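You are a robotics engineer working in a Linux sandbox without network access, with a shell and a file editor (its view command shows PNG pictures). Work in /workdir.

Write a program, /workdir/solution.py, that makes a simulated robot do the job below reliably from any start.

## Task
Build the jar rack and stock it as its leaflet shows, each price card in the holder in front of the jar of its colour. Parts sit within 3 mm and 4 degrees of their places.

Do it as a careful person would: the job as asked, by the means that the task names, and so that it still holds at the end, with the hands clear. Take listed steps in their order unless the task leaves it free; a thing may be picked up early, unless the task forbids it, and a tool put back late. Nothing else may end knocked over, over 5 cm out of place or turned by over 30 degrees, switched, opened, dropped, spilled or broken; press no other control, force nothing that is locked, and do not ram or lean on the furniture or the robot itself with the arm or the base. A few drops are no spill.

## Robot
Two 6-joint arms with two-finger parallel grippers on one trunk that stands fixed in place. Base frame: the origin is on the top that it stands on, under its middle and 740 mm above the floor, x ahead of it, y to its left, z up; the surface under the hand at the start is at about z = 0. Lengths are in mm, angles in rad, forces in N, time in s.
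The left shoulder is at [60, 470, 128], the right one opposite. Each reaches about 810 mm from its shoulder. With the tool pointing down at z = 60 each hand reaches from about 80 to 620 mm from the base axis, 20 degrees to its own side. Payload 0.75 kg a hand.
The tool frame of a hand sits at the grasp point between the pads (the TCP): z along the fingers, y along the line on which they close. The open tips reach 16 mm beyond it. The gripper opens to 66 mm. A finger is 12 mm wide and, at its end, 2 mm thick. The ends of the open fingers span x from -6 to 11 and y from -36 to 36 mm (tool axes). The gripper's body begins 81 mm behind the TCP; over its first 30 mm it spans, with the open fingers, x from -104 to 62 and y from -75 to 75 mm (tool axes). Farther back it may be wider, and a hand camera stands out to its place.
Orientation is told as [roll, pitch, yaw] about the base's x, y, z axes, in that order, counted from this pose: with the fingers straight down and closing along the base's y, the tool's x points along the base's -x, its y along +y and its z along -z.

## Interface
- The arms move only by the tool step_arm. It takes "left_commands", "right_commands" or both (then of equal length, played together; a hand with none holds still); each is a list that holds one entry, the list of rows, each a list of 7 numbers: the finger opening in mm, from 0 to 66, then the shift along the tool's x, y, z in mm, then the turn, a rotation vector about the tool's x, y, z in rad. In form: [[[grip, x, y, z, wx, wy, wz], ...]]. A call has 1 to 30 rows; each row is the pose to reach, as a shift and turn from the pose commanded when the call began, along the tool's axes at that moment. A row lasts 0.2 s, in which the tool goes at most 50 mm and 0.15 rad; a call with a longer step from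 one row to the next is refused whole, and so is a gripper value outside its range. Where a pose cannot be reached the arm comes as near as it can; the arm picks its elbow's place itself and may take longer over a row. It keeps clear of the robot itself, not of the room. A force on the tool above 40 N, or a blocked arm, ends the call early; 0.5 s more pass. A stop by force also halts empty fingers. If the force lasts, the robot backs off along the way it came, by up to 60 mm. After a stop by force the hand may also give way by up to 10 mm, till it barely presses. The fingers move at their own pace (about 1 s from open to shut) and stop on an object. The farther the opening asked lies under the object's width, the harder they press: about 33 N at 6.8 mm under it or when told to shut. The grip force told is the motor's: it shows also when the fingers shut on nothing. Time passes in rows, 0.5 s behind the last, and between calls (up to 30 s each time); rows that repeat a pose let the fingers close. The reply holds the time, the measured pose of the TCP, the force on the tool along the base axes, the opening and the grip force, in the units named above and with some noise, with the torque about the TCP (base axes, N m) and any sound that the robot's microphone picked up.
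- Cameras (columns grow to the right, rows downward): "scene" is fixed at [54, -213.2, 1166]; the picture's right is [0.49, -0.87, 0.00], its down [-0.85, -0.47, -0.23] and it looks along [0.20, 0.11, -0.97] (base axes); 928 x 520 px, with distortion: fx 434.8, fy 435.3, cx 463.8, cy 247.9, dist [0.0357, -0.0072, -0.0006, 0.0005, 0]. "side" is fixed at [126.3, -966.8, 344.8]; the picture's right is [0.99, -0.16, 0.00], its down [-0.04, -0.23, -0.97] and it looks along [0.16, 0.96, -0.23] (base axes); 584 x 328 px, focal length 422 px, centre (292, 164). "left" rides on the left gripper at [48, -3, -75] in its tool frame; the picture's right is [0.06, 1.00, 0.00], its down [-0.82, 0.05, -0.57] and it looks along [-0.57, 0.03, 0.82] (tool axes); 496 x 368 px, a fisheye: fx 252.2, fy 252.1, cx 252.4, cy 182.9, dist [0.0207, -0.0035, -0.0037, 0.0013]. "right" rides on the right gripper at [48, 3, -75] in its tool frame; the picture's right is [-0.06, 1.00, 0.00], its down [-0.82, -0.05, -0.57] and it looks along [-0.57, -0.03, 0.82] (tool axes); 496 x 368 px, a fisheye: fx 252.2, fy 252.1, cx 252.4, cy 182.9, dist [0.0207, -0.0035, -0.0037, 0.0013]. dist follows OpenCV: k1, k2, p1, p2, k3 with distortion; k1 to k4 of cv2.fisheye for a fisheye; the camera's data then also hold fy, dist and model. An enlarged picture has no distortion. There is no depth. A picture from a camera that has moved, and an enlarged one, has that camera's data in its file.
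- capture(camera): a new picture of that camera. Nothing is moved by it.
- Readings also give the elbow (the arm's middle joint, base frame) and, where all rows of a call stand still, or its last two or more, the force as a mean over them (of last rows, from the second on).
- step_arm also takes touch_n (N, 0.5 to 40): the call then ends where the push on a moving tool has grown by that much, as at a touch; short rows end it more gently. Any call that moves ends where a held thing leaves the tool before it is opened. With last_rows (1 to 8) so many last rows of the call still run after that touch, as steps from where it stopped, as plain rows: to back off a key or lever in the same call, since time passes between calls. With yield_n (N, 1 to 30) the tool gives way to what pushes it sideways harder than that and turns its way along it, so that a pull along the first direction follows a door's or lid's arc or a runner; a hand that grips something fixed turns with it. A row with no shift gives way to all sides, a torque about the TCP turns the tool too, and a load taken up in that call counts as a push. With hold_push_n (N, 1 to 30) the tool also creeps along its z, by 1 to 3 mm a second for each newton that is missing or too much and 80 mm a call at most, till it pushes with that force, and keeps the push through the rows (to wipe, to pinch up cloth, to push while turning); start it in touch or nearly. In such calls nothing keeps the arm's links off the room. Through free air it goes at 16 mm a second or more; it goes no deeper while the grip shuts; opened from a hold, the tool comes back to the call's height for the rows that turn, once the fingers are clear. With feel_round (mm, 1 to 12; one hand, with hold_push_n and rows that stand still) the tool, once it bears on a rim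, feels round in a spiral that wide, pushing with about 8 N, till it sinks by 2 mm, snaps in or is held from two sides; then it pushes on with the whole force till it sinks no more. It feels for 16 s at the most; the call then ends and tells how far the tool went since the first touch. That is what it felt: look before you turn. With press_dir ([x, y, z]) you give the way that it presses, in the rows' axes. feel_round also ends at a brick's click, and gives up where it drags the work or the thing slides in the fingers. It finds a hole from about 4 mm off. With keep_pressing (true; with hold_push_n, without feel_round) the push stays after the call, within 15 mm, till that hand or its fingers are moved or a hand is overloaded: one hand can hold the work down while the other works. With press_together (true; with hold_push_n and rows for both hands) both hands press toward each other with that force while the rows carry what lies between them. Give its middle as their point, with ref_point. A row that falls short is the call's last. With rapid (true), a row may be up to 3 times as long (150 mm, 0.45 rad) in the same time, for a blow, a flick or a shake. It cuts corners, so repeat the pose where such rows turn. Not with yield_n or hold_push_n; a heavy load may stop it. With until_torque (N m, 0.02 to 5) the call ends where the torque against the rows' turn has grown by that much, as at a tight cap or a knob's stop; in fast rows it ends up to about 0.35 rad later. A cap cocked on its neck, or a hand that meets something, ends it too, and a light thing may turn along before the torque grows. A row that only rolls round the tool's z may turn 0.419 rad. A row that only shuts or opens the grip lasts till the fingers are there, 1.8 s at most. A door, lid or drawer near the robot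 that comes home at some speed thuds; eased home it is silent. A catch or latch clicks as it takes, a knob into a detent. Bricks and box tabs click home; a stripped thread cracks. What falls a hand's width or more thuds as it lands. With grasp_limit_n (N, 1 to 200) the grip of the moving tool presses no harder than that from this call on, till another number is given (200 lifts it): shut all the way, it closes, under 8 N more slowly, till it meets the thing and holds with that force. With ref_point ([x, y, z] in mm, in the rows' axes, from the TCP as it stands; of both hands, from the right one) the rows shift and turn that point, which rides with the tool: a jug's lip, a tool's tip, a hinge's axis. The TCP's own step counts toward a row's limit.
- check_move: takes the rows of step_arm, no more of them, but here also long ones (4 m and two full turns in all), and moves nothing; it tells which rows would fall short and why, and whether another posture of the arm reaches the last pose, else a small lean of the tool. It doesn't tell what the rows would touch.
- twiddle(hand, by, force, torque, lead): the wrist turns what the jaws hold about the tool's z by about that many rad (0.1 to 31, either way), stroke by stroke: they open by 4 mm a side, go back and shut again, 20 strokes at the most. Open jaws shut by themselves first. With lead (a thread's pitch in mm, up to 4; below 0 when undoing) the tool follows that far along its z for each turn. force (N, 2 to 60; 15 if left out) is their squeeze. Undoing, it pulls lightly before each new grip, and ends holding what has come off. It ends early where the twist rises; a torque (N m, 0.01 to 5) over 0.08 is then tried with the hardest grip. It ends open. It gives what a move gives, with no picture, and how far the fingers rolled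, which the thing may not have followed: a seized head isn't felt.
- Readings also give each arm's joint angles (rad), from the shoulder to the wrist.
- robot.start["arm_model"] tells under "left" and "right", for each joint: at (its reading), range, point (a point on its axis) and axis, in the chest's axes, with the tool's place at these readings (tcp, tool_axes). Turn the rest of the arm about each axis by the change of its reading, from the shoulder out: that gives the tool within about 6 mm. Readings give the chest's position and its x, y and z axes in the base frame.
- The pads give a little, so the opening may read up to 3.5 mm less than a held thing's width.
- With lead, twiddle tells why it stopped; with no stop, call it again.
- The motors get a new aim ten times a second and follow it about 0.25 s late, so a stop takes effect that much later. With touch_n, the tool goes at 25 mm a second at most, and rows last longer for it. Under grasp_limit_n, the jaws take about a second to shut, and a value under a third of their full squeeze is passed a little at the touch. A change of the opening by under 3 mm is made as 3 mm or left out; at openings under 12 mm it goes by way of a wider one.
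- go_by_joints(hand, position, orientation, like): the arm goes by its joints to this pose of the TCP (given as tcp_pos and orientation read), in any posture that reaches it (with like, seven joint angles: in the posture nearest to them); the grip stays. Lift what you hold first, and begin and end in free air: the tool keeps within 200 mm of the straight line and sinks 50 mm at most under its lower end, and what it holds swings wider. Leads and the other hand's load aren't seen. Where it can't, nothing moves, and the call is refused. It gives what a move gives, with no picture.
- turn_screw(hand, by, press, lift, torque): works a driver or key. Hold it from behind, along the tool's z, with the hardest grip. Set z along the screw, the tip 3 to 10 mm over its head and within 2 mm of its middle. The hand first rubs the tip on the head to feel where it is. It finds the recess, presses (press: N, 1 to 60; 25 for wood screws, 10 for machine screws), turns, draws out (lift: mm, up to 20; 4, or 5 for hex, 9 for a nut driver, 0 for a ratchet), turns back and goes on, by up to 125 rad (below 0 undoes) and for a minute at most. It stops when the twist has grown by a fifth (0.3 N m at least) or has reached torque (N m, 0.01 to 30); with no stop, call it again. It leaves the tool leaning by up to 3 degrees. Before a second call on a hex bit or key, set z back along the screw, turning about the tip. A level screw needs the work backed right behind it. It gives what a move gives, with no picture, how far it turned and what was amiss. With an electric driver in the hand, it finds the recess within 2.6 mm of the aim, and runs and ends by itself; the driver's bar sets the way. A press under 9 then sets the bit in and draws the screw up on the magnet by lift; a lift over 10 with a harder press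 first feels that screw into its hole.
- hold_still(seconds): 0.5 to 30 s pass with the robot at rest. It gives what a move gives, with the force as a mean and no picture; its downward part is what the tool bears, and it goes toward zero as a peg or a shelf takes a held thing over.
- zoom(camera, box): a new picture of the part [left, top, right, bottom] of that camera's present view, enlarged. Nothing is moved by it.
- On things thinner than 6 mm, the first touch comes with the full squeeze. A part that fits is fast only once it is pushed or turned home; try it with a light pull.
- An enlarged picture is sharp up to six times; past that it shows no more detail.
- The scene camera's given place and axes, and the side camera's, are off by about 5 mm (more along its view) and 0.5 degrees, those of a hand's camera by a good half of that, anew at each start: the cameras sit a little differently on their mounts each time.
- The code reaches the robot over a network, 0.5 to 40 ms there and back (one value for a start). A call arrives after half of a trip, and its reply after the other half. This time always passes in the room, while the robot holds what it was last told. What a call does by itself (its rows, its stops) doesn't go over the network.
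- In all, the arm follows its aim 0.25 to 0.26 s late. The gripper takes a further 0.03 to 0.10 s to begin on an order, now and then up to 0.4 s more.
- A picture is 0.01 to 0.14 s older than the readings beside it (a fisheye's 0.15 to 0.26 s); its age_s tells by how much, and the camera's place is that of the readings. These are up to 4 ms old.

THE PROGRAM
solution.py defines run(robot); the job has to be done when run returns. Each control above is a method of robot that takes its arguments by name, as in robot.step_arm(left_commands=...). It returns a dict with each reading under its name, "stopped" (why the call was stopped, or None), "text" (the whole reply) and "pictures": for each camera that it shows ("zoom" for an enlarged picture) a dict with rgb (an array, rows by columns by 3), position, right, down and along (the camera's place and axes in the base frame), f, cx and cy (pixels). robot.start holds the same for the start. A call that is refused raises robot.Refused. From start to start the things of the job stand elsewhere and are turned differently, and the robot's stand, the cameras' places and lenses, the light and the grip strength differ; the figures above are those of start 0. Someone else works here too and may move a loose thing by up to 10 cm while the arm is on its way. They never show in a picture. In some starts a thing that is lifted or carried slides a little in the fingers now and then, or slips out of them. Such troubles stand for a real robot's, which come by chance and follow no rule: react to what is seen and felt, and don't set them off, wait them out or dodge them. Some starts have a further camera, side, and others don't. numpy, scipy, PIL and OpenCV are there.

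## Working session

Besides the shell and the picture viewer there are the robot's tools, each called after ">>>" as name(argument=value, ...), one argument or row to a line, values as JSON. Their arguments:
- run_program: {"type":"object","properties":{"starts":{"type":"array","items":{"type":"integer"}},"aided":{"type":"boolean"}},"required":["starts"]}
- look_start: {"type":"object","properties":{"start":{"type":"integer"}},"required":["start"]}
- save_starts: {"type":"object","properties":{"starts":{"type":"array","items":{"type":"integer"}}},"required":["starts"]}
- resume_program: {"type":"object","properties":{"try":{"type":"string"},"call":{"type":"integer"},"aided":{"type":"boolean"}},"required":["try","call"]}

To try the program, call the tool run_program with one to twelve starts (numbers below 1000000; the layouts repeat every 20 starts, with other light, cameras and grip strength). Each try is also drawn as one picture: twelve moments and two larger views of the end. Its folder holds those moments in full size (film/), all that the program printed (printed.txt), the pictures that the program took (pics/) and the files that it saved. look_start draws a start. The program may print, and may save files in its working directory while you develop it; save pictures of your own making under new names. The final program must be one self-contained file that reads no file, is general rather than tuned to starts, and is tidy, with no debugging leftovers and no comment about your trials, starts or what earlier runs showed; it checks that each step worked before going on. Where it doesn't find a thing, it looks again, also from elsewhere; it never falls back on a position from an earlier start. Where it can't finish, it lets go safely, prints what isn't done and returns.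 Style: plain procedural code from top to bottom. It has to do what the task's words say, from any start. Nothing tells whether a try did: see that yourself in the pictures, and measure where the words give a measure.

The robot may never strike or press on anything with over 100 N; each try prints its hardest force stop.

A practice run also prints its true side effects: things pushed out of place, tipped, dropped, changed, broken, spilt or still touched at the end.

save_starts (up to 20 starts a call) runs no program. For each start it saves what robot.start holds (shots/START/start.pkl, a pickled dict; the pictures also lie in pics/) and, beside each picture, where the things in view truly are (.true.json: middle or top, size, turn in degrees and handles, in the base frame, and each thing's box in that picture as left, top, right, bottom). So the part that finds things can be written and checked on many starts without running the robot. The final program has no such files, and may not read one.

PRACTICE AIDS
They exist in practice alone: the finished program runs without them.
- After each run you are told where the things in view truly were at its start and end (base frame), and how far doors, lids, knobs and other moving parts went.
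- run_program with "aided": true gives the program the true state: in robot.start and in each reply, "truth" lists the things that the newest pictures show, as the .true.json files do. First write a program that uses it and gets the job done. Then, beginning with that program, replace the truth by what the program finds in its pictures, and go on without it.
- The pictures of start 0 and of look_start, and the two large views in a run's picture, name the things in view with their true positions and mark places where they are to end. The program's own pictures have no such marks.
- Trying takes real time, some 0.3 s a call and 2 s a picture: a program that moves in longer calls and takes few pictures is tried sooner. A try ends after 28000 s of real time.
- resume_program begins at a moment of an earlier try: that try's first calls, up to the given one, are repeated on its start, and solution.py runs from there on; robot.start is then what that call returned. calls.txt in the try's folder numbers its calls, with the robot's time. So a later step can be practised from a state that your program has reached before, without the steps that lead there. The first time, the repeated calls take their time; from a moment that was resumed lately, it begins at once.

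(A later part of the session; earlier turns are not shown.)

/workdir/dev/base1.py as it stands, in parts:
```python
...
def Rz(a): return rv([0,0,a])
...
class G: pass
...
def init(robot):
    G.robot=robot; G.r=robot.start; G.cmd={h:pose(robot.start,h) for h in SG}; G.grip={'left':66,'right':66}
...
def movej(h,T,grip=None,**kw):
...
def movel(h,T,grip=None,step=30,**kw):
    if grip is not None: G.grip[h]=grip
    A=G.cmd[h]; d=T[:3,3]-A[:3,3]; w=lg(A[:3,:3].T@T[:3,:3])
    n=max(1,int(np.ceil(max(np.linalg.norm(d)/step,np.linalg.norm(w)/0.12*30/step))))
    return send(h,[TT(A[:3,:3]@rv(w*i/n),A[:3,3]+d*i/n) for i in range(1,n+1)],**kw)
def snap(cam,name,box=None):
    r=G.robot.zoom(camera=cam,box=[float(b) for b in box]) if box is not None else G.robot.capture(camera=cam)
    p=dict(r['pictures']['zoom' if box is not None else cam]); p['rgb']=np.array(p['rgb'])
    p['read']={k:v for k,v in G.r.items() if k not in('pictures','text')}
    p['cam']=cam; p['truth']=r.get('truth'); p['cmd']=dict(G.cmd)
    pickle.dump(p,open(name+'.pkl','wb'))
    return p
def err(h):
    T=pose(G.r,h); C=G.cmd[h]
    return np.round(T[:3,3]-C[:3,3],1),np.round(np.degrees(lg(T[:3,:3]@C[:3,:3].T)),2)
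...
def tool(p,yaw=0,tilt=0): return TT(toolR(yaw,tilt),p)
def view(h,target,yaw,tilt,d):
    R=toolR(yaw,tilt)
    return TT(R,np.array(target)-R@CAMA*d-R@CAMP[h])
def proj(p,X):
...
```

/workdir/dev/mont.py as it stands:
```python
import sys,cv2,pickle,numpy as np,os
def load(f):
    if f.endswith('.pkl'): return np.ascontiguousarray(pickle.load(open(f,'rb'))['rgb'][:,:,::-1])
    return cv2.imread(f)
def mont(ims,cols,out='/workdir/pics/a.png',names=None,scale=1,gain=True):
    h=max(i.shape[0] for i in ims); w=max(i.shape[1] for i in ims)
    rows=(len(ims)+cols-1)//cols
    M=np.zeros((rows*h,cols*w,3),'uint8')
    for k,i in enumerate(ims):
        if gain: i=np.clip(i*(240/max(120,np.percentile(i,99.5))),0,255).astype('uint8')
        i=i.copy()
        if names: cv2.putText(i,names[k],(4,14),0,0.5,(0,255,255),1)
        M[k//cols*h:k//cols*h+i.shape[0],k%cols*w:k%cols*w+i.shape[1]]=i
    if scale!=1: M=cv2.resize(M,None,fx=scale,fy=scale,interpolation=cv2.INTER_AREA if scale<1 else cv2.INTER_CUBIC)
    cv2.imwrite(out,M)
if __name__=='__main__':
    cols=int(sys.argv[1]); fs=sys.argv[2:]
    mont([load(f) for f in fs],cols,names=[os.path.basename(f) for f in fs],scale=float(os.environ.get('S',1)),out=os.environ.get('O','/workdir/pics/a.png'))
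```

>>> run_program(
  starts=[0,7],
  aided=true,
)

```text
start 0: the program ran to its end; ended at 314 s after 230 calls; force stops 0; side effects: none; picture: runs/005_start0/film.png
truly, at the start (base frame, mm): jar rack base middle [227.0, 83.0, 15.0], turned 167.0 degrees; stepped side panel middle [535.0, 296.0, 104.0], turned -90.0 degrees; stepped side panel middle [535.0, 226.0, 104.0], turned -90.0 degrees; jar shelf middle [219.0, 369.0, 9.0], turned -92.0 degrees; jar shelf middle [344.0, 392.0, 9.0], turned -94.0 degrees; rack sign middle [475.0, 19.0, 36.0], turned -73.0 degrees; red sweet jar middle [320.0, -274.0, 30.0], turned -97.0 degrees; red price card middle [435.0, -336.0, 25.0], turned -90.0 degrees; yellow sweet jar middle [334.0, -81.0, 30.0], turned -112.0 degrees; yellow price card middle [477.0, -336.0, 25.0], turned -90.0 degrees; green sweet jar middle [216.0, -150.0, 30.0], turned -72.0 degrees; green price card middle [436.0, -200.0, 25.0], turned -90.0 degrees; purple sweet jar middle [143.0, -339.0, 30.0], turned -73.0 degrees; purple price card middle [478.0, -268.0, 25.0], turned -90.0 degrees; pink sweet jar middle [306.0, -382.0, 30.0], turned -84.0 degrees; pink price card middle [435.0, -268.0, 25.0], turned -90.0 degrees
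truly, at the end (base frame, mm): jar rack base middle [227.0, 83.0, 15.0], turned 167.0 degrees; stepped side panel middle [535.0, 296.0, 104.0], turned -90.0 degrees; stepped side panel middle [535.0, 226.0, 104.0], turned -90.0 degrees; jar shelf middle [219.0, 369.0, 9.0], turned -92.0 degrees; jar shelf middle [344.0, 392.0, 9.0], turned -94.0 degrees; rack sign middle [475.0, 19.0, 36.0], turned -73.0 degrees; red sweet jar middle [320.0, -274.0, 30.0], turned -97.0 degrees; red price card middle [435.0, -336.0, 25.0], turned -90.0 degrees; yellow sweet jar middle [334.0, -81.0, 30.0], turned -112.0 degrees; yellow price card middle [477.0, -336.0, 25.0], turned -90.0 degrees; green sweet jar middle [216.0, -150.0, 30.0], turned -72.0 degrees; green price card middle [436.0, -200.0, 25.0], turned -90.0 degrees; purple sweet jar middle [143.0, -339.0, 30.0], turned -73.0 degrees; purple price card middle [478.0, -268.0, 25.0], turned -90.0 degrees; pink sweet jar middle [306.0, -382.0, 30.0], turned -84.0 degrees; pink price card middle [435.0, -268.0, 25.0], turned -90.0 degrees
34  0.96 -0.23] [ 1.   1.2 -2.6] [-0.53 -0.05 -0.08] [3.2, 9.5, 3.9]
right 6 [ 0.72  0.01  1.79  0.47  1.32 -0.73] [-2.8 -2.8  0.6] [ 0.04 -0.32  0.05] [-6.6, -5.8, -3.5]
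right 7 [ 1.27 -0.29  1.8  -0.17  1.2  -1.09] [-2.5 -0.5 -3.6] [-0.65  0.24 -0.2 ] [1.5, 5.7, 1.3]
right 8 [ 1.16  0.54  0.76  0.    1.82 -2.29] [-2.5 -1.3  1.9] [-0.05 -0.48 -0.14] [-7.0, -15.2, -9.3]
right 9 [ 0.66  0.34  1.17  0.66  1.62 -0.06] [ 3.3  1.1 -8.2] [-0.56  0.52  0.26] [9.1, 8.2, 1.6]
right 10 [ 1.14  0.05  1.56  0.05  1.04 -0.04] [ 1.9  2.  -7.1] [-0.61  0.27 -0.01] [4.6, 9.9, 1.1]
right 11 [ 1.16  0.15  1.46 -0.09  1.05 -0.7 ] [-0.  -3.4  0.4] [-0.25 -0.08 -0.03] [-3.5, -7.4, -3.5]
right 12 [ 1.14 -0.46  2.28 -0.26  0.69 -1.2 ] [ 1.6 -2.1 -0.7] [-0.04  0.08 -0.18] [2.5, 7.5, 3.1]
right 13 [ 1.04 -0.2   2.09  0.33  0.55 -0.99] [-3.5 -4.3 -0.9] [-0.55 -0.46  0.53] [-4.4, -6.6, -1.0]
right 14 [0.89 0.43 0.86 0.48 1.91 0.68] [-1.1 -0.6  0.3] [-0.11 -0.3   0.14] [-9.8, -11.5, -9.1]
right 15 [ 0.91  0.2   1.2   0.29  1.69 -0.94] [ 2.4  1.9 -5.9] [-0.85  0.57 -0.23] [8.6, 11.7, 6.0]
right 16 [ 0.78  0.77  0.85  0.73  1.44 -1.81] [-0.4 -2.8 -0.7] [-0.57 -0.01  0.1 ] [-12.9, -11.4, -2.5]
right 17 [ 1.17  0.1   1.46  0.19  1.11 -2.73] [ 0.6  2.3 -6.6] [-0.91  0.22 -0.19] [5.4, 12.3, 3.7]
right 18 [ 1.13  0.5   0.91 -0.01  1.63 -2.29] [-0.7 -0.   0.6] [ 0.24 -0.29  0.27] [-7.0, -12.6, -4.9]
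right 19 [ 0.92  0.54  0.69  0.2   1.72 -0.19] [-0.5 -0.8  1.1] [-0.02 -0.3   0.13] [-10.4, -14.4, -9.1]
right 20 [ 0.77 -0.2   2.26  0.86  0.8  -0.29] [ 2.2  0.2 -4.3] [-0.02  0.11  0.17] [5.9, 5.3, -0.8]
right 21 [ 1.16  0.38  1.01  0.1   1.4  -2.53] [-0.7 -1.6  0.8] [-0.17  0.11 -0.34] [-5.9, -12.5, -7.0]
right 22 [1.1  0.03 1.71 0.3  0.93 0.82] [ 1.   0.8 -4.1] [-0.57 -0.18  0.07] [4.5, 8.0, 0.3]
right 23 [ 0.86  0.36  1.23  0.36  1.49 -0.76] [-2.6 -1.3  1.5] [-0.28 -0.16 -0.28] [-7.9, -9.4, -3.9]
right 24 [ 0.83  0.77  0.68  0.46  1.65 -0.79] [ 0.2 -1.7  0.5] [-0.2  -0.25  0.02] [-13.6, -15.0, -5.0]
right 25 [ 1.25  0.3   1.31 -0.03  0.99  1.12] [ -0.2   1.1 -11.2] [-1.14  0.03  0.42] [4.9, 13.9, 3.0]
right 26 [0.95 0.3  1.15 0.32 1.26 1.54] [  1.   -1.3 -13. ] [-1.37  0.49  0.29] [4.8, 6.0, -1.4]
right 27 [0.95 0.01 1.55 0.34 1.14 0.22] [ 1.3  1.4 -4.2] [-0.75  0.15  0.16] [7.0, 11.2, 4.0]
right 28 [ 1.02  0.43  1.03  0.41  1.36 -2.16] [ 1.5 -3.3  0.6] [-0.04 -0.31 -0.28] [-5.1, -10.3, -3.8]
right 29 [ 0.75  0.08  1.39  0.21  1.37 -2.19] [ 1.6  3.3 -7.1] [ 0.09  0.71 -0.15] [8.5, 8.5, 3.7]

start 7: the program ran to its end; ended at 332 s after 232 calls; force stops 0; side effects: none; picture: runs/005_start7/film.png
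truly, at the start (base frame, mm): jar rack base middle [229.0, -33.0, 15.0], turned 112.0 degrees; stepped side panel middle [541.0, 292.0, 104.0], turned -104.0 degrees; stepped side panel middle [524.0, 225.0, 104.0], turned -104.0 degrees; jar shelf middle [255.0, 333.0, 9.0], turned -89.0 degrees; jar shelf middle [351.0, 360.0, 9.0], turned -86.0 degrees; rack sign middle [469.0, -19.0, 36.0], turned -97.0 degrees; red sweet jar middle [340.0, -338.0, 30.0], turned -89.0 degrees; red price card middle [470.0, -366.0, 25.0], turned -68.0 degrees; yellow sweet jar middle [198.0, -239.0, 30.0], turned 88.0 degrees; yellow price card middle [509.0, -350.0, 25.0], turned -68.0 degrees; green sweet jar middle [333.0, -259.0, 30.0], turned -79.0 degrees; green price card middle [418.0, -240.0, 25.0], turned -68.0 degrees; purple sweet jar middle [169.0, -323.0, 30.0], turned 12.0 degrees; purple price card middle [484.0, -287.0, 25.0], turned -68.0 degrees; pink sweet jar middle [253.0, -404.0, 30.0], turned -76.0 degrees; pink price card middle [444.0, -303.0, 25.0], turned -68.0 degrees
truly, at the end (base frame, mm): jar rack base middle [229.0, -33.0, 15.0], turned 112.0 degrees; stepped side panel middle [541.0, 292.0, 104.0], turned -104.0 degrees; stepped side panel middle [524.0, 225.0, 104.0], turned -104.0 degrees; jar shelf middle [255.0, 333.0, 9.0], turned -89.0 degrees; jar shelf middle [351.0, 360.0, 9.0], turned -86.0 degrees; rack sign middle [469.0, -19.0, 36.0], turned -97.0 degrees; red sweet jar middle [340.0, -338.0, 30.0], turned -89.0 degrees; red price card middle [470.0, -366.0, 25.0], turned -68.0 degrees; yellow sweet jar middle [198.0, -239.0, 30.0], turned 88.0 degrees; yellow price card middle [509.0, -350.0, 25.0], turned -68.0 degrees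; green sweet jar middle [333.0, -259.0, 30.0], turned -79.0 degrees; green price card middle [418.0, -240.0, 25.0], turned -68.0 degrees; purple sweet jar middle [169.0, -323.0, 30.0], turned 12.0 degrees; purple price card middle [484.0, -287.0, 25.0], turned -68.0 degrees; pink sweet jar middle [253.0, -404.0, 30.0], turned -76.0 degrees; pink price card middle [444.0, -303.0, 25.0], turned -68.0 degrees
   0.56  1.51  1.84] [ 0.5  0.5 -1.1] [-0.39 -0.3  -0.03] [5.6, 2.7, 2.0]
right 6 [ 0.84  0.31  1.22  0.11  1.63 -0.57] [-0.6 -2.1 -1.5] [-0.63 -0.38 -0.18] [-7.5, -8.6, -4.4]
right 7 [ 0.89  0.32  1.21  0.25  1.54 -2.54] [ 1.  -3.4 -2. ] [-0.88 -0.42 -0.23] [-6.7, -8.3, -4.5]
right 8 [ 0.69 -0.17  2.11  0.67  1.   -0.65] [ 0.8  0.  -3.8] [-0.79 -0.15  0.48] [6.7, 5.9, 0.4]
right 9 [ 1.24  0.04  1.72 -0.11  1.32 -2.3 ] [ 1.  -3.1 -3.3] [-0.74 -0.52 -0.18] [-1.6, -8.0, -3.7]
right 10 [0.69 0.34 1.21 0.5  1.99 0.59] [ 0.  -2.  -1.2] [-0.44 -0.53  0.23] [-5.6, -5.4, -2.0]
right 11 [0.94 0.33 0.9  0.04 1.93 0.77] [ 0.2 -0.4 -4.9] [-1.22  0.01 -0.24] [-0.5, -0.2, -0.4]
right 12 [ 1.05  0.5   1.02 -0.01  1.75 -0.02] [ 1.5 -1.5  1.6] [-0.32 -0.74 -0.34] [0.2, 0.9, 4.8]
right 13 [ 0.86  0.51  0.91  0.1   1.77 -0.83] [-0.4 -1.1 -2.3] [-0.81 -0.24  0.03] [-2.2, -1.9, 0.5]
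right 14 [ 1.08  0.48  0.89 -0.03  1.82  1.98] [  1.6   0.1 -10. ] [-1.37  0.21  0.18] [0.3, 0.3, -3.7]
right 15 [ 0.75  0.41  1.04  0.54  1.64 -2.65] [  1.9   1.7 -11.5] [-1.48  0.45  0.11] [12.3, 12.1, 4.4]
right 16 [ 1.04  0.53  0.89  0.17  1.91 -1.86] [ 0.7 -0.9 -1.9] [-0.39 -0.35 -0.02] [-8.0, -12.9, -5.9]
right 17 [ 1.23 -0.21  1.88 -0.34  0.96 -0.23] [ 1.1  0.6 -5.8] [-1.25 -0.34 -0.28] [3.5, 8.6, 3.2]
right 18 [ 0.64  0.5   1.26  0.49  1.73 -2.23] [ 0.1 -1.5  0.2] [-0.53 -0.5  -0.21] [-9.5, -6.2, -2.7]
right 19 [ 1.21 -0.32  2.13 -0.28  0.82 -2.38] [ 0.5 -0.1 -4.3] [-1.07 -0.44  0.03] [1.8, 8.4, 2.1]
right 20 [ 0.72  0.01  1.79  0.47  1.32 -0.73] [-1.  -2.8 -2.2] [-0.65 -0.64  0.42] [-6.7, -4.7, -2.8]
right 21 [ 1.04  0.16  1.67  0.48  1.17 -1.97] [ 0.5 -5.1 -4.1] [-1.1  -0.36 -0.19] [-4.3, -8.6, -0.1]
right 22 [ 1.48 -0.8   2.3  -0.48  1.02  2.63] [-0.3  0.3 -1.2] [-0.53 -0.48  0.02] [1.5, 3.9, 4.4]
right 23 [ 0.98  0.6   0.93  0.07  1.73 -1.79] [ 0.7 -1.6 -1.6] [-0.73 -0.75 -0.29] [-7.8, -13.2, -4.1]
right 24 [ 0.56 -0.09  1.56  0.51  1.71  2.37] [ 1.5  0.7 -3.5] [-0.86 -0.02  0.33] [8.5, 5.5, 4.3]
right 25 [1.04 0.48 1.01 0.02 1.64 0.86] [-0.4 -2.6 -2.3] [-1.   -0.19 -0.19] [-7.3, -10.9, -4.3]
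right 26 [ 1.27 -0.29  1.8  -0.17  1.2  -1.09] [ 0.4  1.3 -5.3] [-1.11 -0.43 -0.2 ] [3.1, 8.4, 4.5]
right 27 [ 0.7  -0.79  2.18  0.14  1.13 -1.63] [-0.7 -0.4 -0.1] [-0.61 -0.56  0.2 ] [2.7, 4.4, 5.3]
right 28 [ 1.01  0.6   0.94  0.03  1.82 -1.14] [ 0.9 -1.9 -2.1] [-0.75 -0.52  0.18] [-8.0, -12.8, -4.1]
right 29 [1.19 0.56 0.51 0.05 2.04 1.  ] [  1.7   3.4 -15.2] [-2.16 -0.1   0.29] [4.8, 9.0, 2.1]
```

```bash
cd /workdir; cd runs; S=0.66 python3 ../dev/mont.py 3 005_start0/scene_[0-5].pkl 005_start7/scene_[0-4].pkl 005_start7/scene_7.pkl; O=/workdir/pics/b.png python3 ../dev/mont.py 3 005_start0/side_[0-8].pkl 005_start7/side_[1258].pkl
```

```text
(no output)
```

View /workdir/pics/a.png

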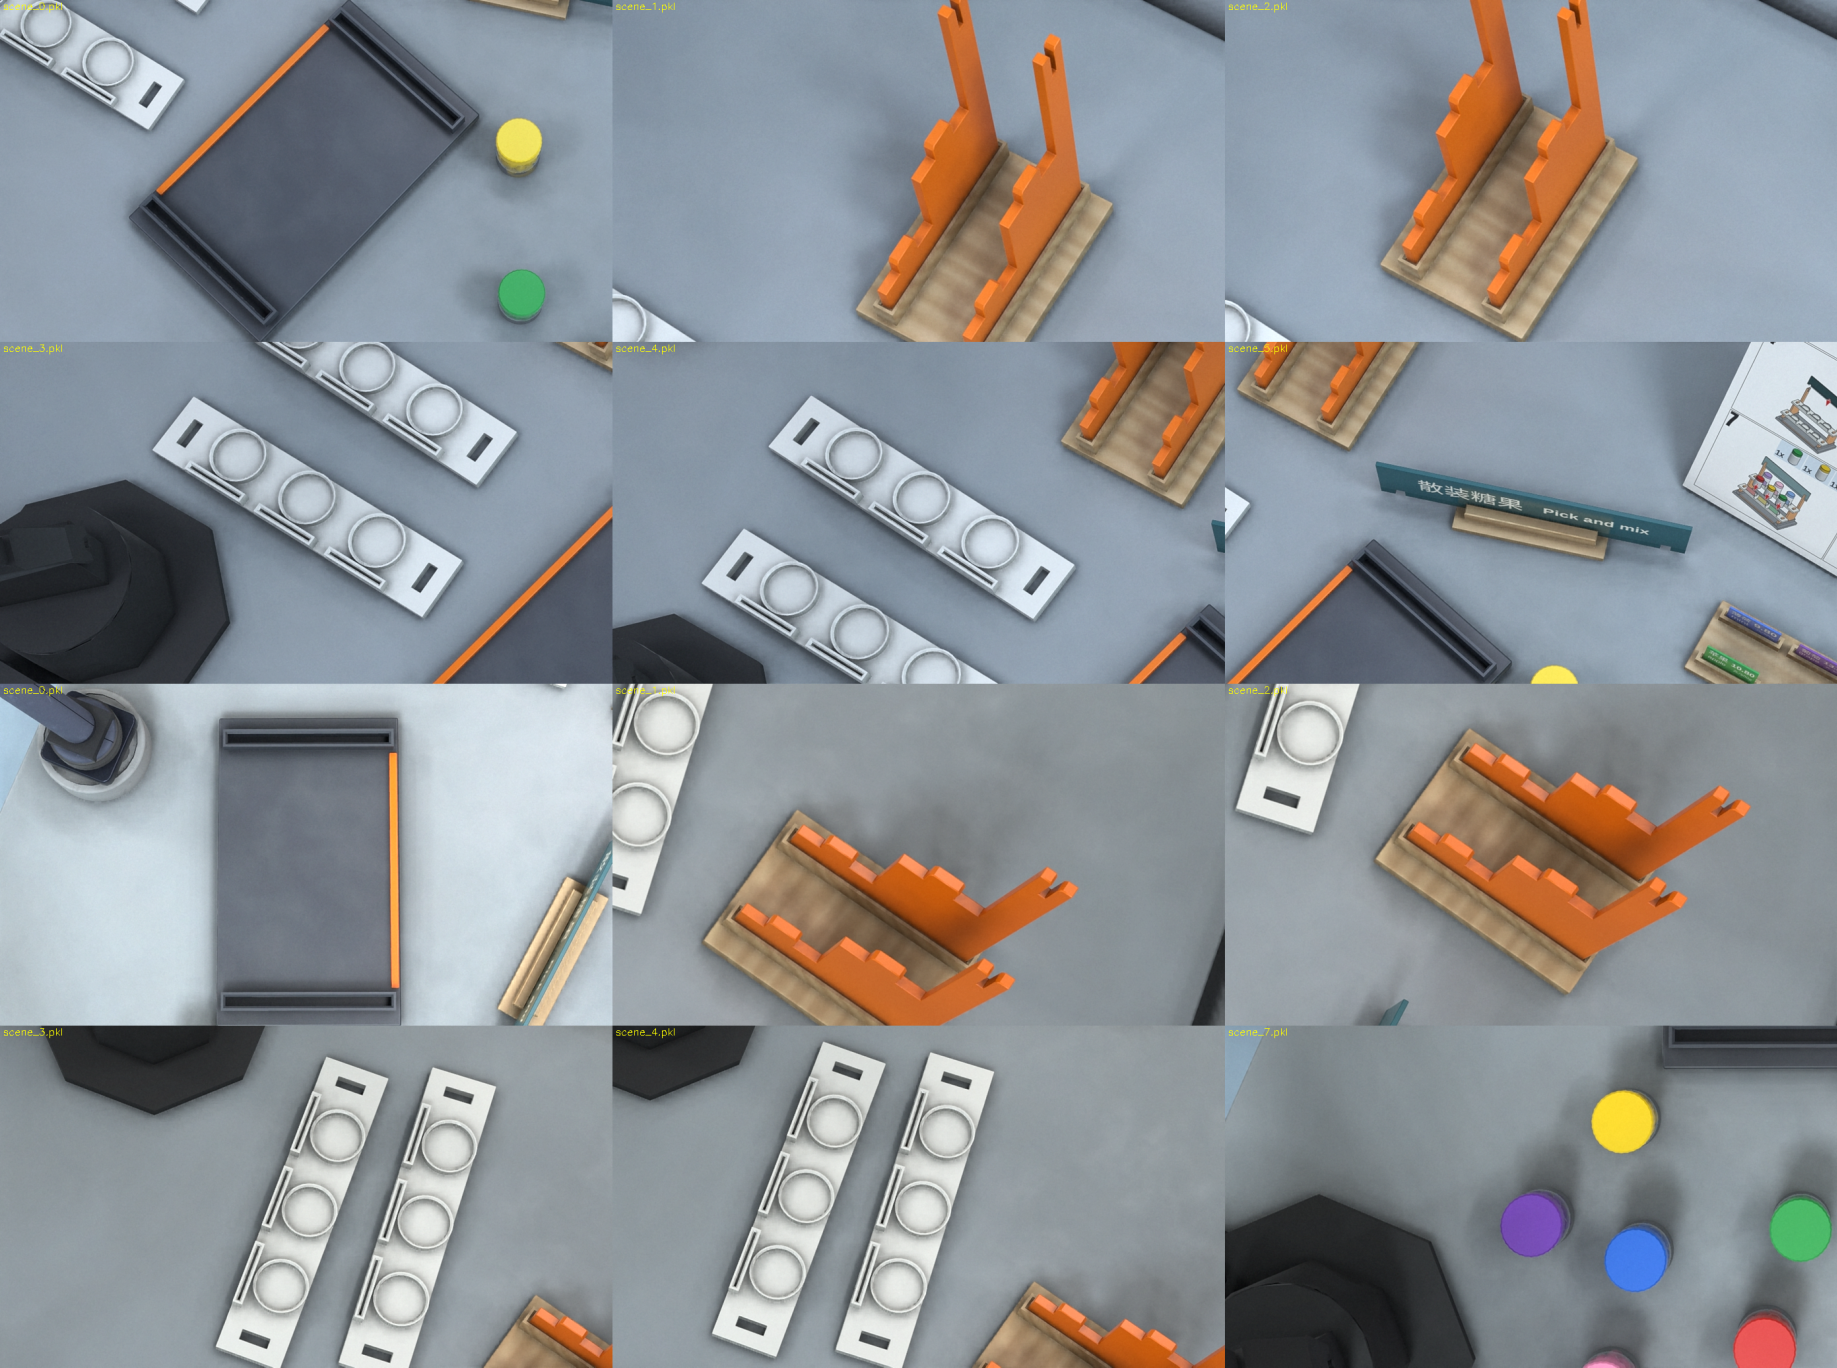

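View /workdir/pics/b.png

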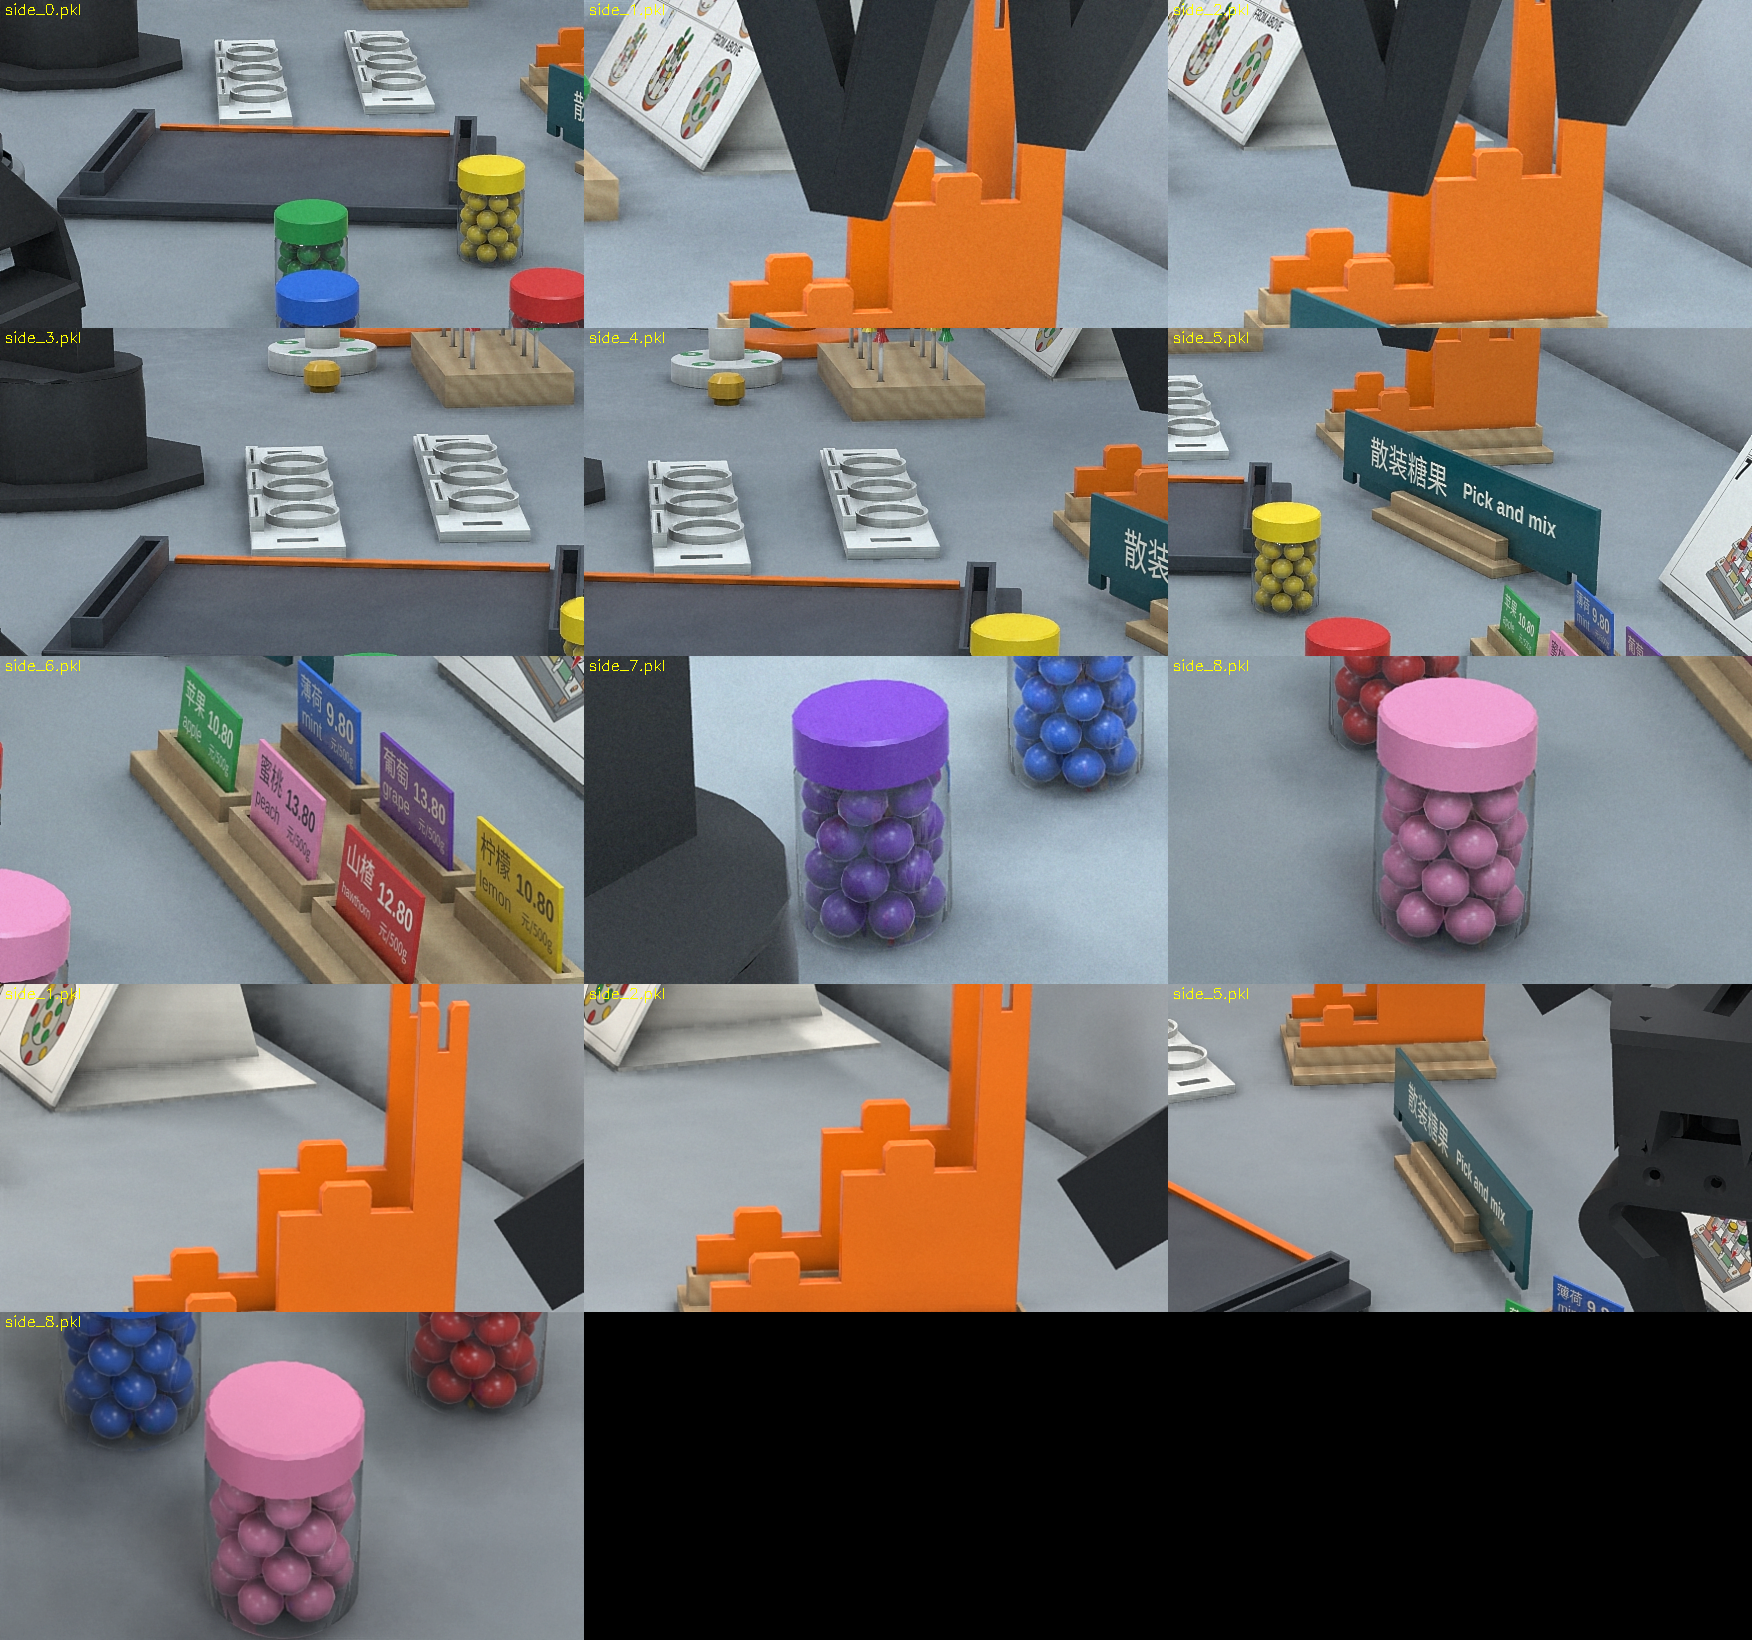

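```bash
cd /workdir; cat > dev/rect.py <<'EOF'
import sys; sys.path.insert(0,'/workdir/dev')
from base1 import *
from mont import mont
def L(f): return pickle.load(open('/workdir/runs/'+f+'.pkl','rb'))
def rect(p,O,U,V,ur,vr,s=4,gain=1,step=10):
    u=np.arange(ur[0],ur[1],1/s); v=np.arange(vr[1],vr[0],-1/s)
    uu,vv=np.meshgrid(u,v)
    X=np.array(O)+uu.reshape(-1,1)*U+vv.reshape(-1,1)*V
    m=proj(p,X).reshape(*uu.shape,2).astype('float32')-0.5
    im=cv2.remap(p['rgb'][:,:,::-1].copy(),m[...,0],m[...,1],cv2.INTER_CUBIC)
    im=np.clip(im*float(gain),0,255).astype('uint8')
    for a in range(int(np.ceil(ur[0]/step))*step,int(ur[1]),step):
        for b in range(int(np.ceil(vr[0]/step))*step,int(vr[1]),step):
            cv2.circle(im,(int((a-ur[0])*s),int((vr[1]-b)*s)),1,(255,0,255),-1)
        cv2.putText(im,str(a),(int((a-ur[0])*s)-8,im.shape[0]-3),0,0.35,(0,255,255))
    for b in range(int(np.ceil(vr[0]/step))*step,int(vr[1]),step): cv2.putText(im,str(b),(0,int((vr[1]-b)*s)+4),0,0.35,(0,255,255))
    return im
def ax(y): R=Rz(np.radians(y)); return R[:,0],R[:,1],R[:,2]
EOF
cat > /tmp/a.py <<'EOF'
import sys; sys.path.insert(0,'/workdir/dev')
from rect import *
x,y,z=ax(-104)
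a=rect(L('005_start7/side_1'),np.array([524,225,10])+4*x,y,z,(-95,95),(-10,200),4)
b=rect(L('005_start7/side_2'),np.array([524,225,10])+4*x,y,z,(-95,95),(-10,200),4)
x,y,z=ax(112)
c=rect(L('005_start7/scene_0'),[229,-33,30],x,y,(-160,-90),(-105,105),4,1.8)
x,y,z=ax(-89)
d=rect(L('005_start7/scene_3'),[255,333,8],x,y,(-155,155),(-40,40),6)
x,y,z=ax(-73)
e=rect(L('005_start0/side_5'),[475,19,8]-2*y,x,z,(-155,155),(-20,70),6,1.5)
top=np.hstack([a,b,c]); W=max(top.shape[1],d.shape[1])
pad=lambda i:np.pad(i,((0,0),(0,W-i.shape[1]),(0,0)))
cv2.imwrite('/workdir/pics/a.png',np.vstack([pad(top),pad(d),pad(e)]))
EOF
python3 /tmp/a.py
```

```text
(no output)
```

View /workdir/pics/a.png

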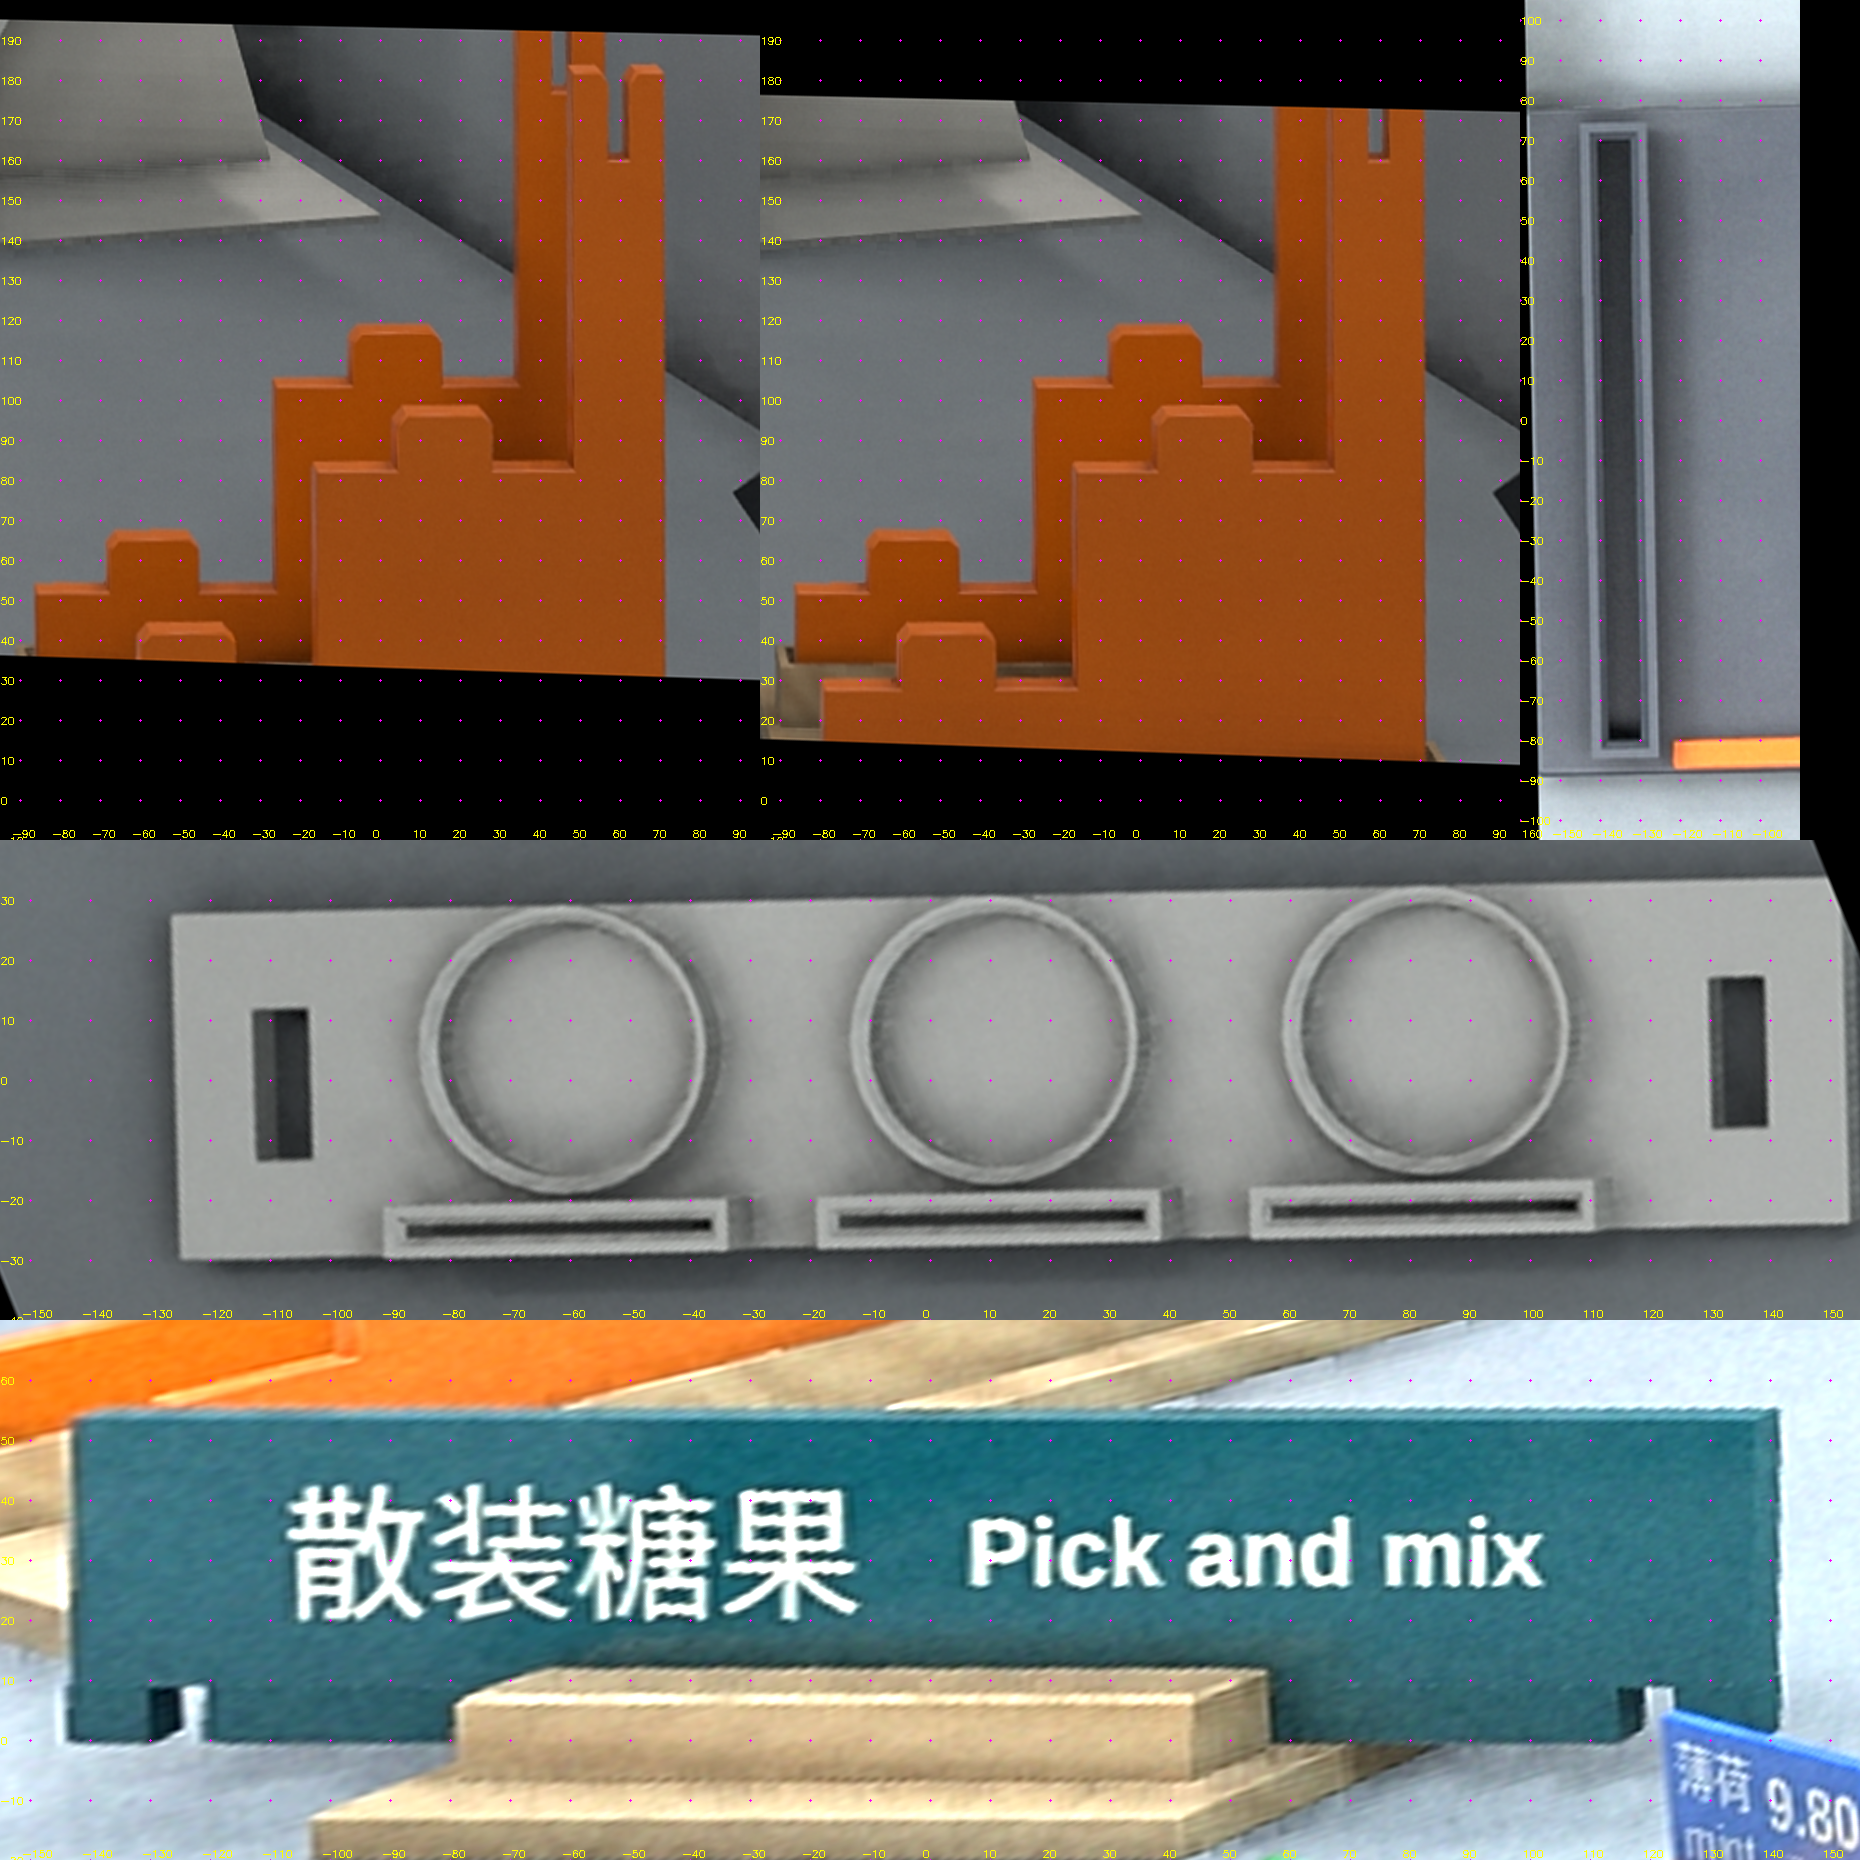

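```bash
cd /workdir; cat dev/base1.py > solution.py; cat >> solution.py <<'EOF'
def run(robot):
    init(robot)
    movej('left',tool([300,350,280]))
    sc=robot.start['pictures']['side']
    az=np.degrees(np.arctan2(-350+966.8,280-126.3))
    for nm,yaw in(('gy',az),('gx',az-90)):
        for g in(66,0):
            movej('right',tool([280,-350,150],yaw),grip=g,hold=8)
            u=proj(sc,[280,-350,265])[0]
            snap('side','%s%d'%(nm,g),[u[0]-160,max(0,u[1]-90),u[0]+160,max(0,u[1]-90)+180])
            u=proj(sc,[280,-350,185])[0]
            snap('side','%s%dz'%(nm,g),[u[0]-80,u[1]-45,u[0]+80,u[1]+45])
    for g in(0,8,20,41,58,66):
        movej('right',tool([280,-250,300],60,70),grip=g,hold=8)
        snap('right','fing%d'%g); snap('right','fing%dz'%g,[150,60,350,200])
    movej('right',tool([280,-350,250],0),grip=66)
    def look(h,name,t,yaw,tilt,d):
        T=view(h,t,yaw,tilt,d); U=T.copy(); U[2,3]=max(220,T[2,3])
        movej(h,U); movel(h,T,hold=3); snap(h,name); snap(h,name+'_0',[150,80,350,280]); snap(h,name+'_1',[205,140,295,230]); movel(h,U)
    x,y=Rz(np.radians(167))[:,0],Rz(np.radians(167))[:,1]
    c=np.array([227,83,30.])+122*x
    look('left','sock1',c-65*y,-103,-25,150)
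    look('left','sock2',c-65*y,-13,0,170)
    x,y=Rz(np.radians(-94))[:,0],Rz(np.radians(-94))[:,1]
    c=np.array([344,392,18.])
    look('left','hold1',c-24*y+25*x,-94,-25,130)
    look('left','hold2',c-24*y+25*x,-4,0,130)
    look('left','hold3',c-24*y+25*x,-94,0,130)
    look('left','hole1',c+122*x-[0,0,10],-94,-25,130)
    look('left','tab1',[491,296,50],0,15,170)
    movej('left',tool([400,300,280]))
    look('left','post1',[598,296,190],0,30,150)
    movej('left',tool([300,300,280]))
    # drag test
    x,y=Rz(np.radians(167))[:,0],Rz(np.radians(167))[:,1]
    c=np.array([227,83,30.])-122*x
    movej('left',tool(c+[0,0,100],-103)); movel('left',tool(c+[0,0,30],-103),hold=3); snap('left','drag0')
    movel('left',tool(c+[0,0,3],-103),step=10,hold=2); snap('left','drag1')
    r=movel('left',tool(c+[0,0,3],-103),grip=0,hold=8); print(r['left_finger_gap'],r['left_contact_force'],*err('left')); snap('left','drag2')
    r=movel('left',tool(c+[-40,-50,5],-103-25),step=8,hold=2); print(r['left_finger_gap'],r['left_contact_force'],*err('left')); snap('left','drag3'); snap('scene','drag4')
    r=movel('left',tool(c+[-40,-50,45],-103-25),step=8,hold=2); print(r['left_finger_gap'],r['left_contact_force'],*err('left')); snap('side','drag5')
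    r=movel('left',tool(c+[-40,-50,5],-103-25),step=8,hold=2)
    movel('left',G.cmd['left'],grip=66,hold=6)
    movel('left',tool(c+[-40,-50,150],-103-25))
EOF
```

```text
(no output)
```

>>> run_program(
  starts=[0],
)

```text
start 0: the program ran to its end; ended at 120 s after 97 calls; force stops 0; side effects: none; picture: runs/006_start0/film.png
truly, at the start (base frame, mm): jar rack base middle [227.0, 83.0, 15.0], turned 167.0 degrees; stepped side panel middle [535.0, 296.0, 104.0], turned -90.0 degrees; stepped side panel middle [535.0, 226.0, 104.0], turned -90.0 degrees; jar shelf middle [219.0, 369.0, 9.0], turned -92.0 degrees; jar shelf middle [344.0, 392.0, 9.0], turned -94.0 degrees; rack sign middle [475.0, 19.0, 36.0], turned -73.0 degrees; red sweet jar middle [320.0, -274.0, 30.0], turned -97.0 degrees; red price card middle [435.0, -336.0, 25.0], turned -90.0 degrees; yellow sweet jar middle [334.0, -81.0, 30.0], turned -112.0 degrees; yellow price card middle [477.0, -336.0, 25.0], turned -90.0 degrees; green sweet jar middle [216.0, -150.0, 30.0], turned -72.0 degrees; green price card middle [436.0, -200.0, 25.0], turned -90.0 degrees; purple sweet jar middle [143.0, -339.0, 30.0], turned -73.0 degrees; purple price card middle [478.0, -268.0, 25.0], turned -90.0 degrees; pink sweet jar middle [306.0, -382.0, 30.0], turned -84.0 degrees; pink price card middle [435.0, -268.0, 25.0], turned -90.0 degrees
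truly, at the end (base frame, mm): jar rack base middle [187.0, 63.0, 15.0], turned 147.0 degrees; stepped side panel middle [535.0, 296.0, 104.0], turned -90.0 degrees; stepped side panel middle [535.0, 226.0, 104.0], turned -90.0 degrees; jar shelf middle [219.0, 369.0, 9.0], turned -92.0 degrees; jar shelf middle [344.0, 392.0, 9.0], turned -94.0 degrees; rack sign middle [475.0, 19.0, 36.0], turned -73.0 degrees; red sweet jar middle [320.0, -274.0, 30.0], turned -97.0 degrees; red price card middle [435.0, -336.0, 25.0], turned -90.0 degrees; yellow sweet jar middle [334.0, -81.0, 30.0], turned -112.0 degrees; yellow price card middle [477.0, -336.0, 25.0], turned -90.0 degrees; green sweet jar middle [216.0, -150.0, 30.0], turned -72.0 degrees; green price card middle [436.0, -200.0, 25.0], turned -90.0 degrees; purple sweet jar middle [143.0, -339.0, 30.0], turned -73.0 degrees; purple price card middle [478.0, -268.0, 25.0], turned -90.0 degrees; pink sweet jar middle [306.0, -382.0, 30.0], turned -84.0 degrees; pink price card middle [435.0, -268.0, 25.0], turned -90.0 degrees
16.4 [0.7, 0.2, 5.6] [0.5 0.7 4.8] [-0.28 -0.17 -0.13]
STOP time_s: 111.7 None
18.7 [-2.6, 16.0, -1.2] [0. 0. 0.] [0. 0. 0.]
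STOP time_s: 114.1 None
18.3 [0.1, 0.1, -12.1] [0. 0. 0.] [0. 0. 0.]
```

```bash
cd /workdir/runs/006*; cat printed.txt; python3 ../../dev/mont.py 4 sock1_1.pkl sock2_1.pkl hold1_0.pkl hold1_1.pkl hold2_0.pkl hold3_0.pkl hole1_0.pkl tab1_0.pkl post1_0.pkl drag1.pkl drag2.pkl drag3.pkl;  O=/workdir/pics/b.png python3 ../../dev/mont.py 3 gx66.pkl gx0.pkl gy66.pkl gx66z.pkl gx0z.pkl gy66z.pkl drag5.pkl gy0.pkl gy0z.pkl; python3 -c "
import sys; sys.path.insert(0,'/workdir/dev')
from rect import *
for i in range(6):
    p=L('006_start0/drag%d'%i); r=p['read']; print(r['left_tcp_pos'],r['left_orientation'],r['left_finger_gap'],r['left_joint angles'],p['cmd']['left'][:3,3])
"
```

```text
16.4 [0.7, 0.2, 5.6] [0.5 0.7 4.8] [-0.28 -0.17 -0.13]
STOP time_s: 111.7 None
18.7 [-2.6, 16.0, -1.2] [0. 0. 0.] [0. 0. 0.]
STOP time_s: 114.1 None
18.3 [0.1, 0.1, -12.1] [0. 0. 0.] [0. 0. 0.]
[347.9, 55.6, 66.3] [0.007, -0.007, -1.793] 65.9 [0.963, 0.578, 0.0, 1.267, 0.0, 1.288, -0.829] [345.8731479   55.55597137  60.        ]
[347.4, 55.7, 39.7] [0.009, -0.007, -1.794] 65.9 [0.965, 0.606, 0.0, 1.309, -0.002, 1.216, -0.829] [345.8731479   55.55597137  33.        ]
[346.4, 56.3, 37.8] [0.004, -0.004, -1.8] 16.4 [0.965, 0.609, 0.0, 1.311, 0.0, 1.218, -0.834] [345.8731479   55.55597137  33.        ]
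[330.6, 21.5, 36.6] [0.007, 0.01, -2.133] 18.7 [1.033, 0.686, 0.0, 1.178, -0.014, 1.278, -1.098] [330.6  21.5  36.6]
[330.6, 21.5, 36.6] [0.007, 0.01, -2.133] 18.7 [1.033, 0.686, 0.0, 1.178, -0.014, 1.278, -1.098] [330.6  21.5  36.6]
[286.0, -3.6, 58.0] [-0.026, 0.009, -2.272] 18.3 [1.124, 0.691, 0.0, 1.093, 0.002, 1.384, -1.148] [286.   -3.6  58. ]
```

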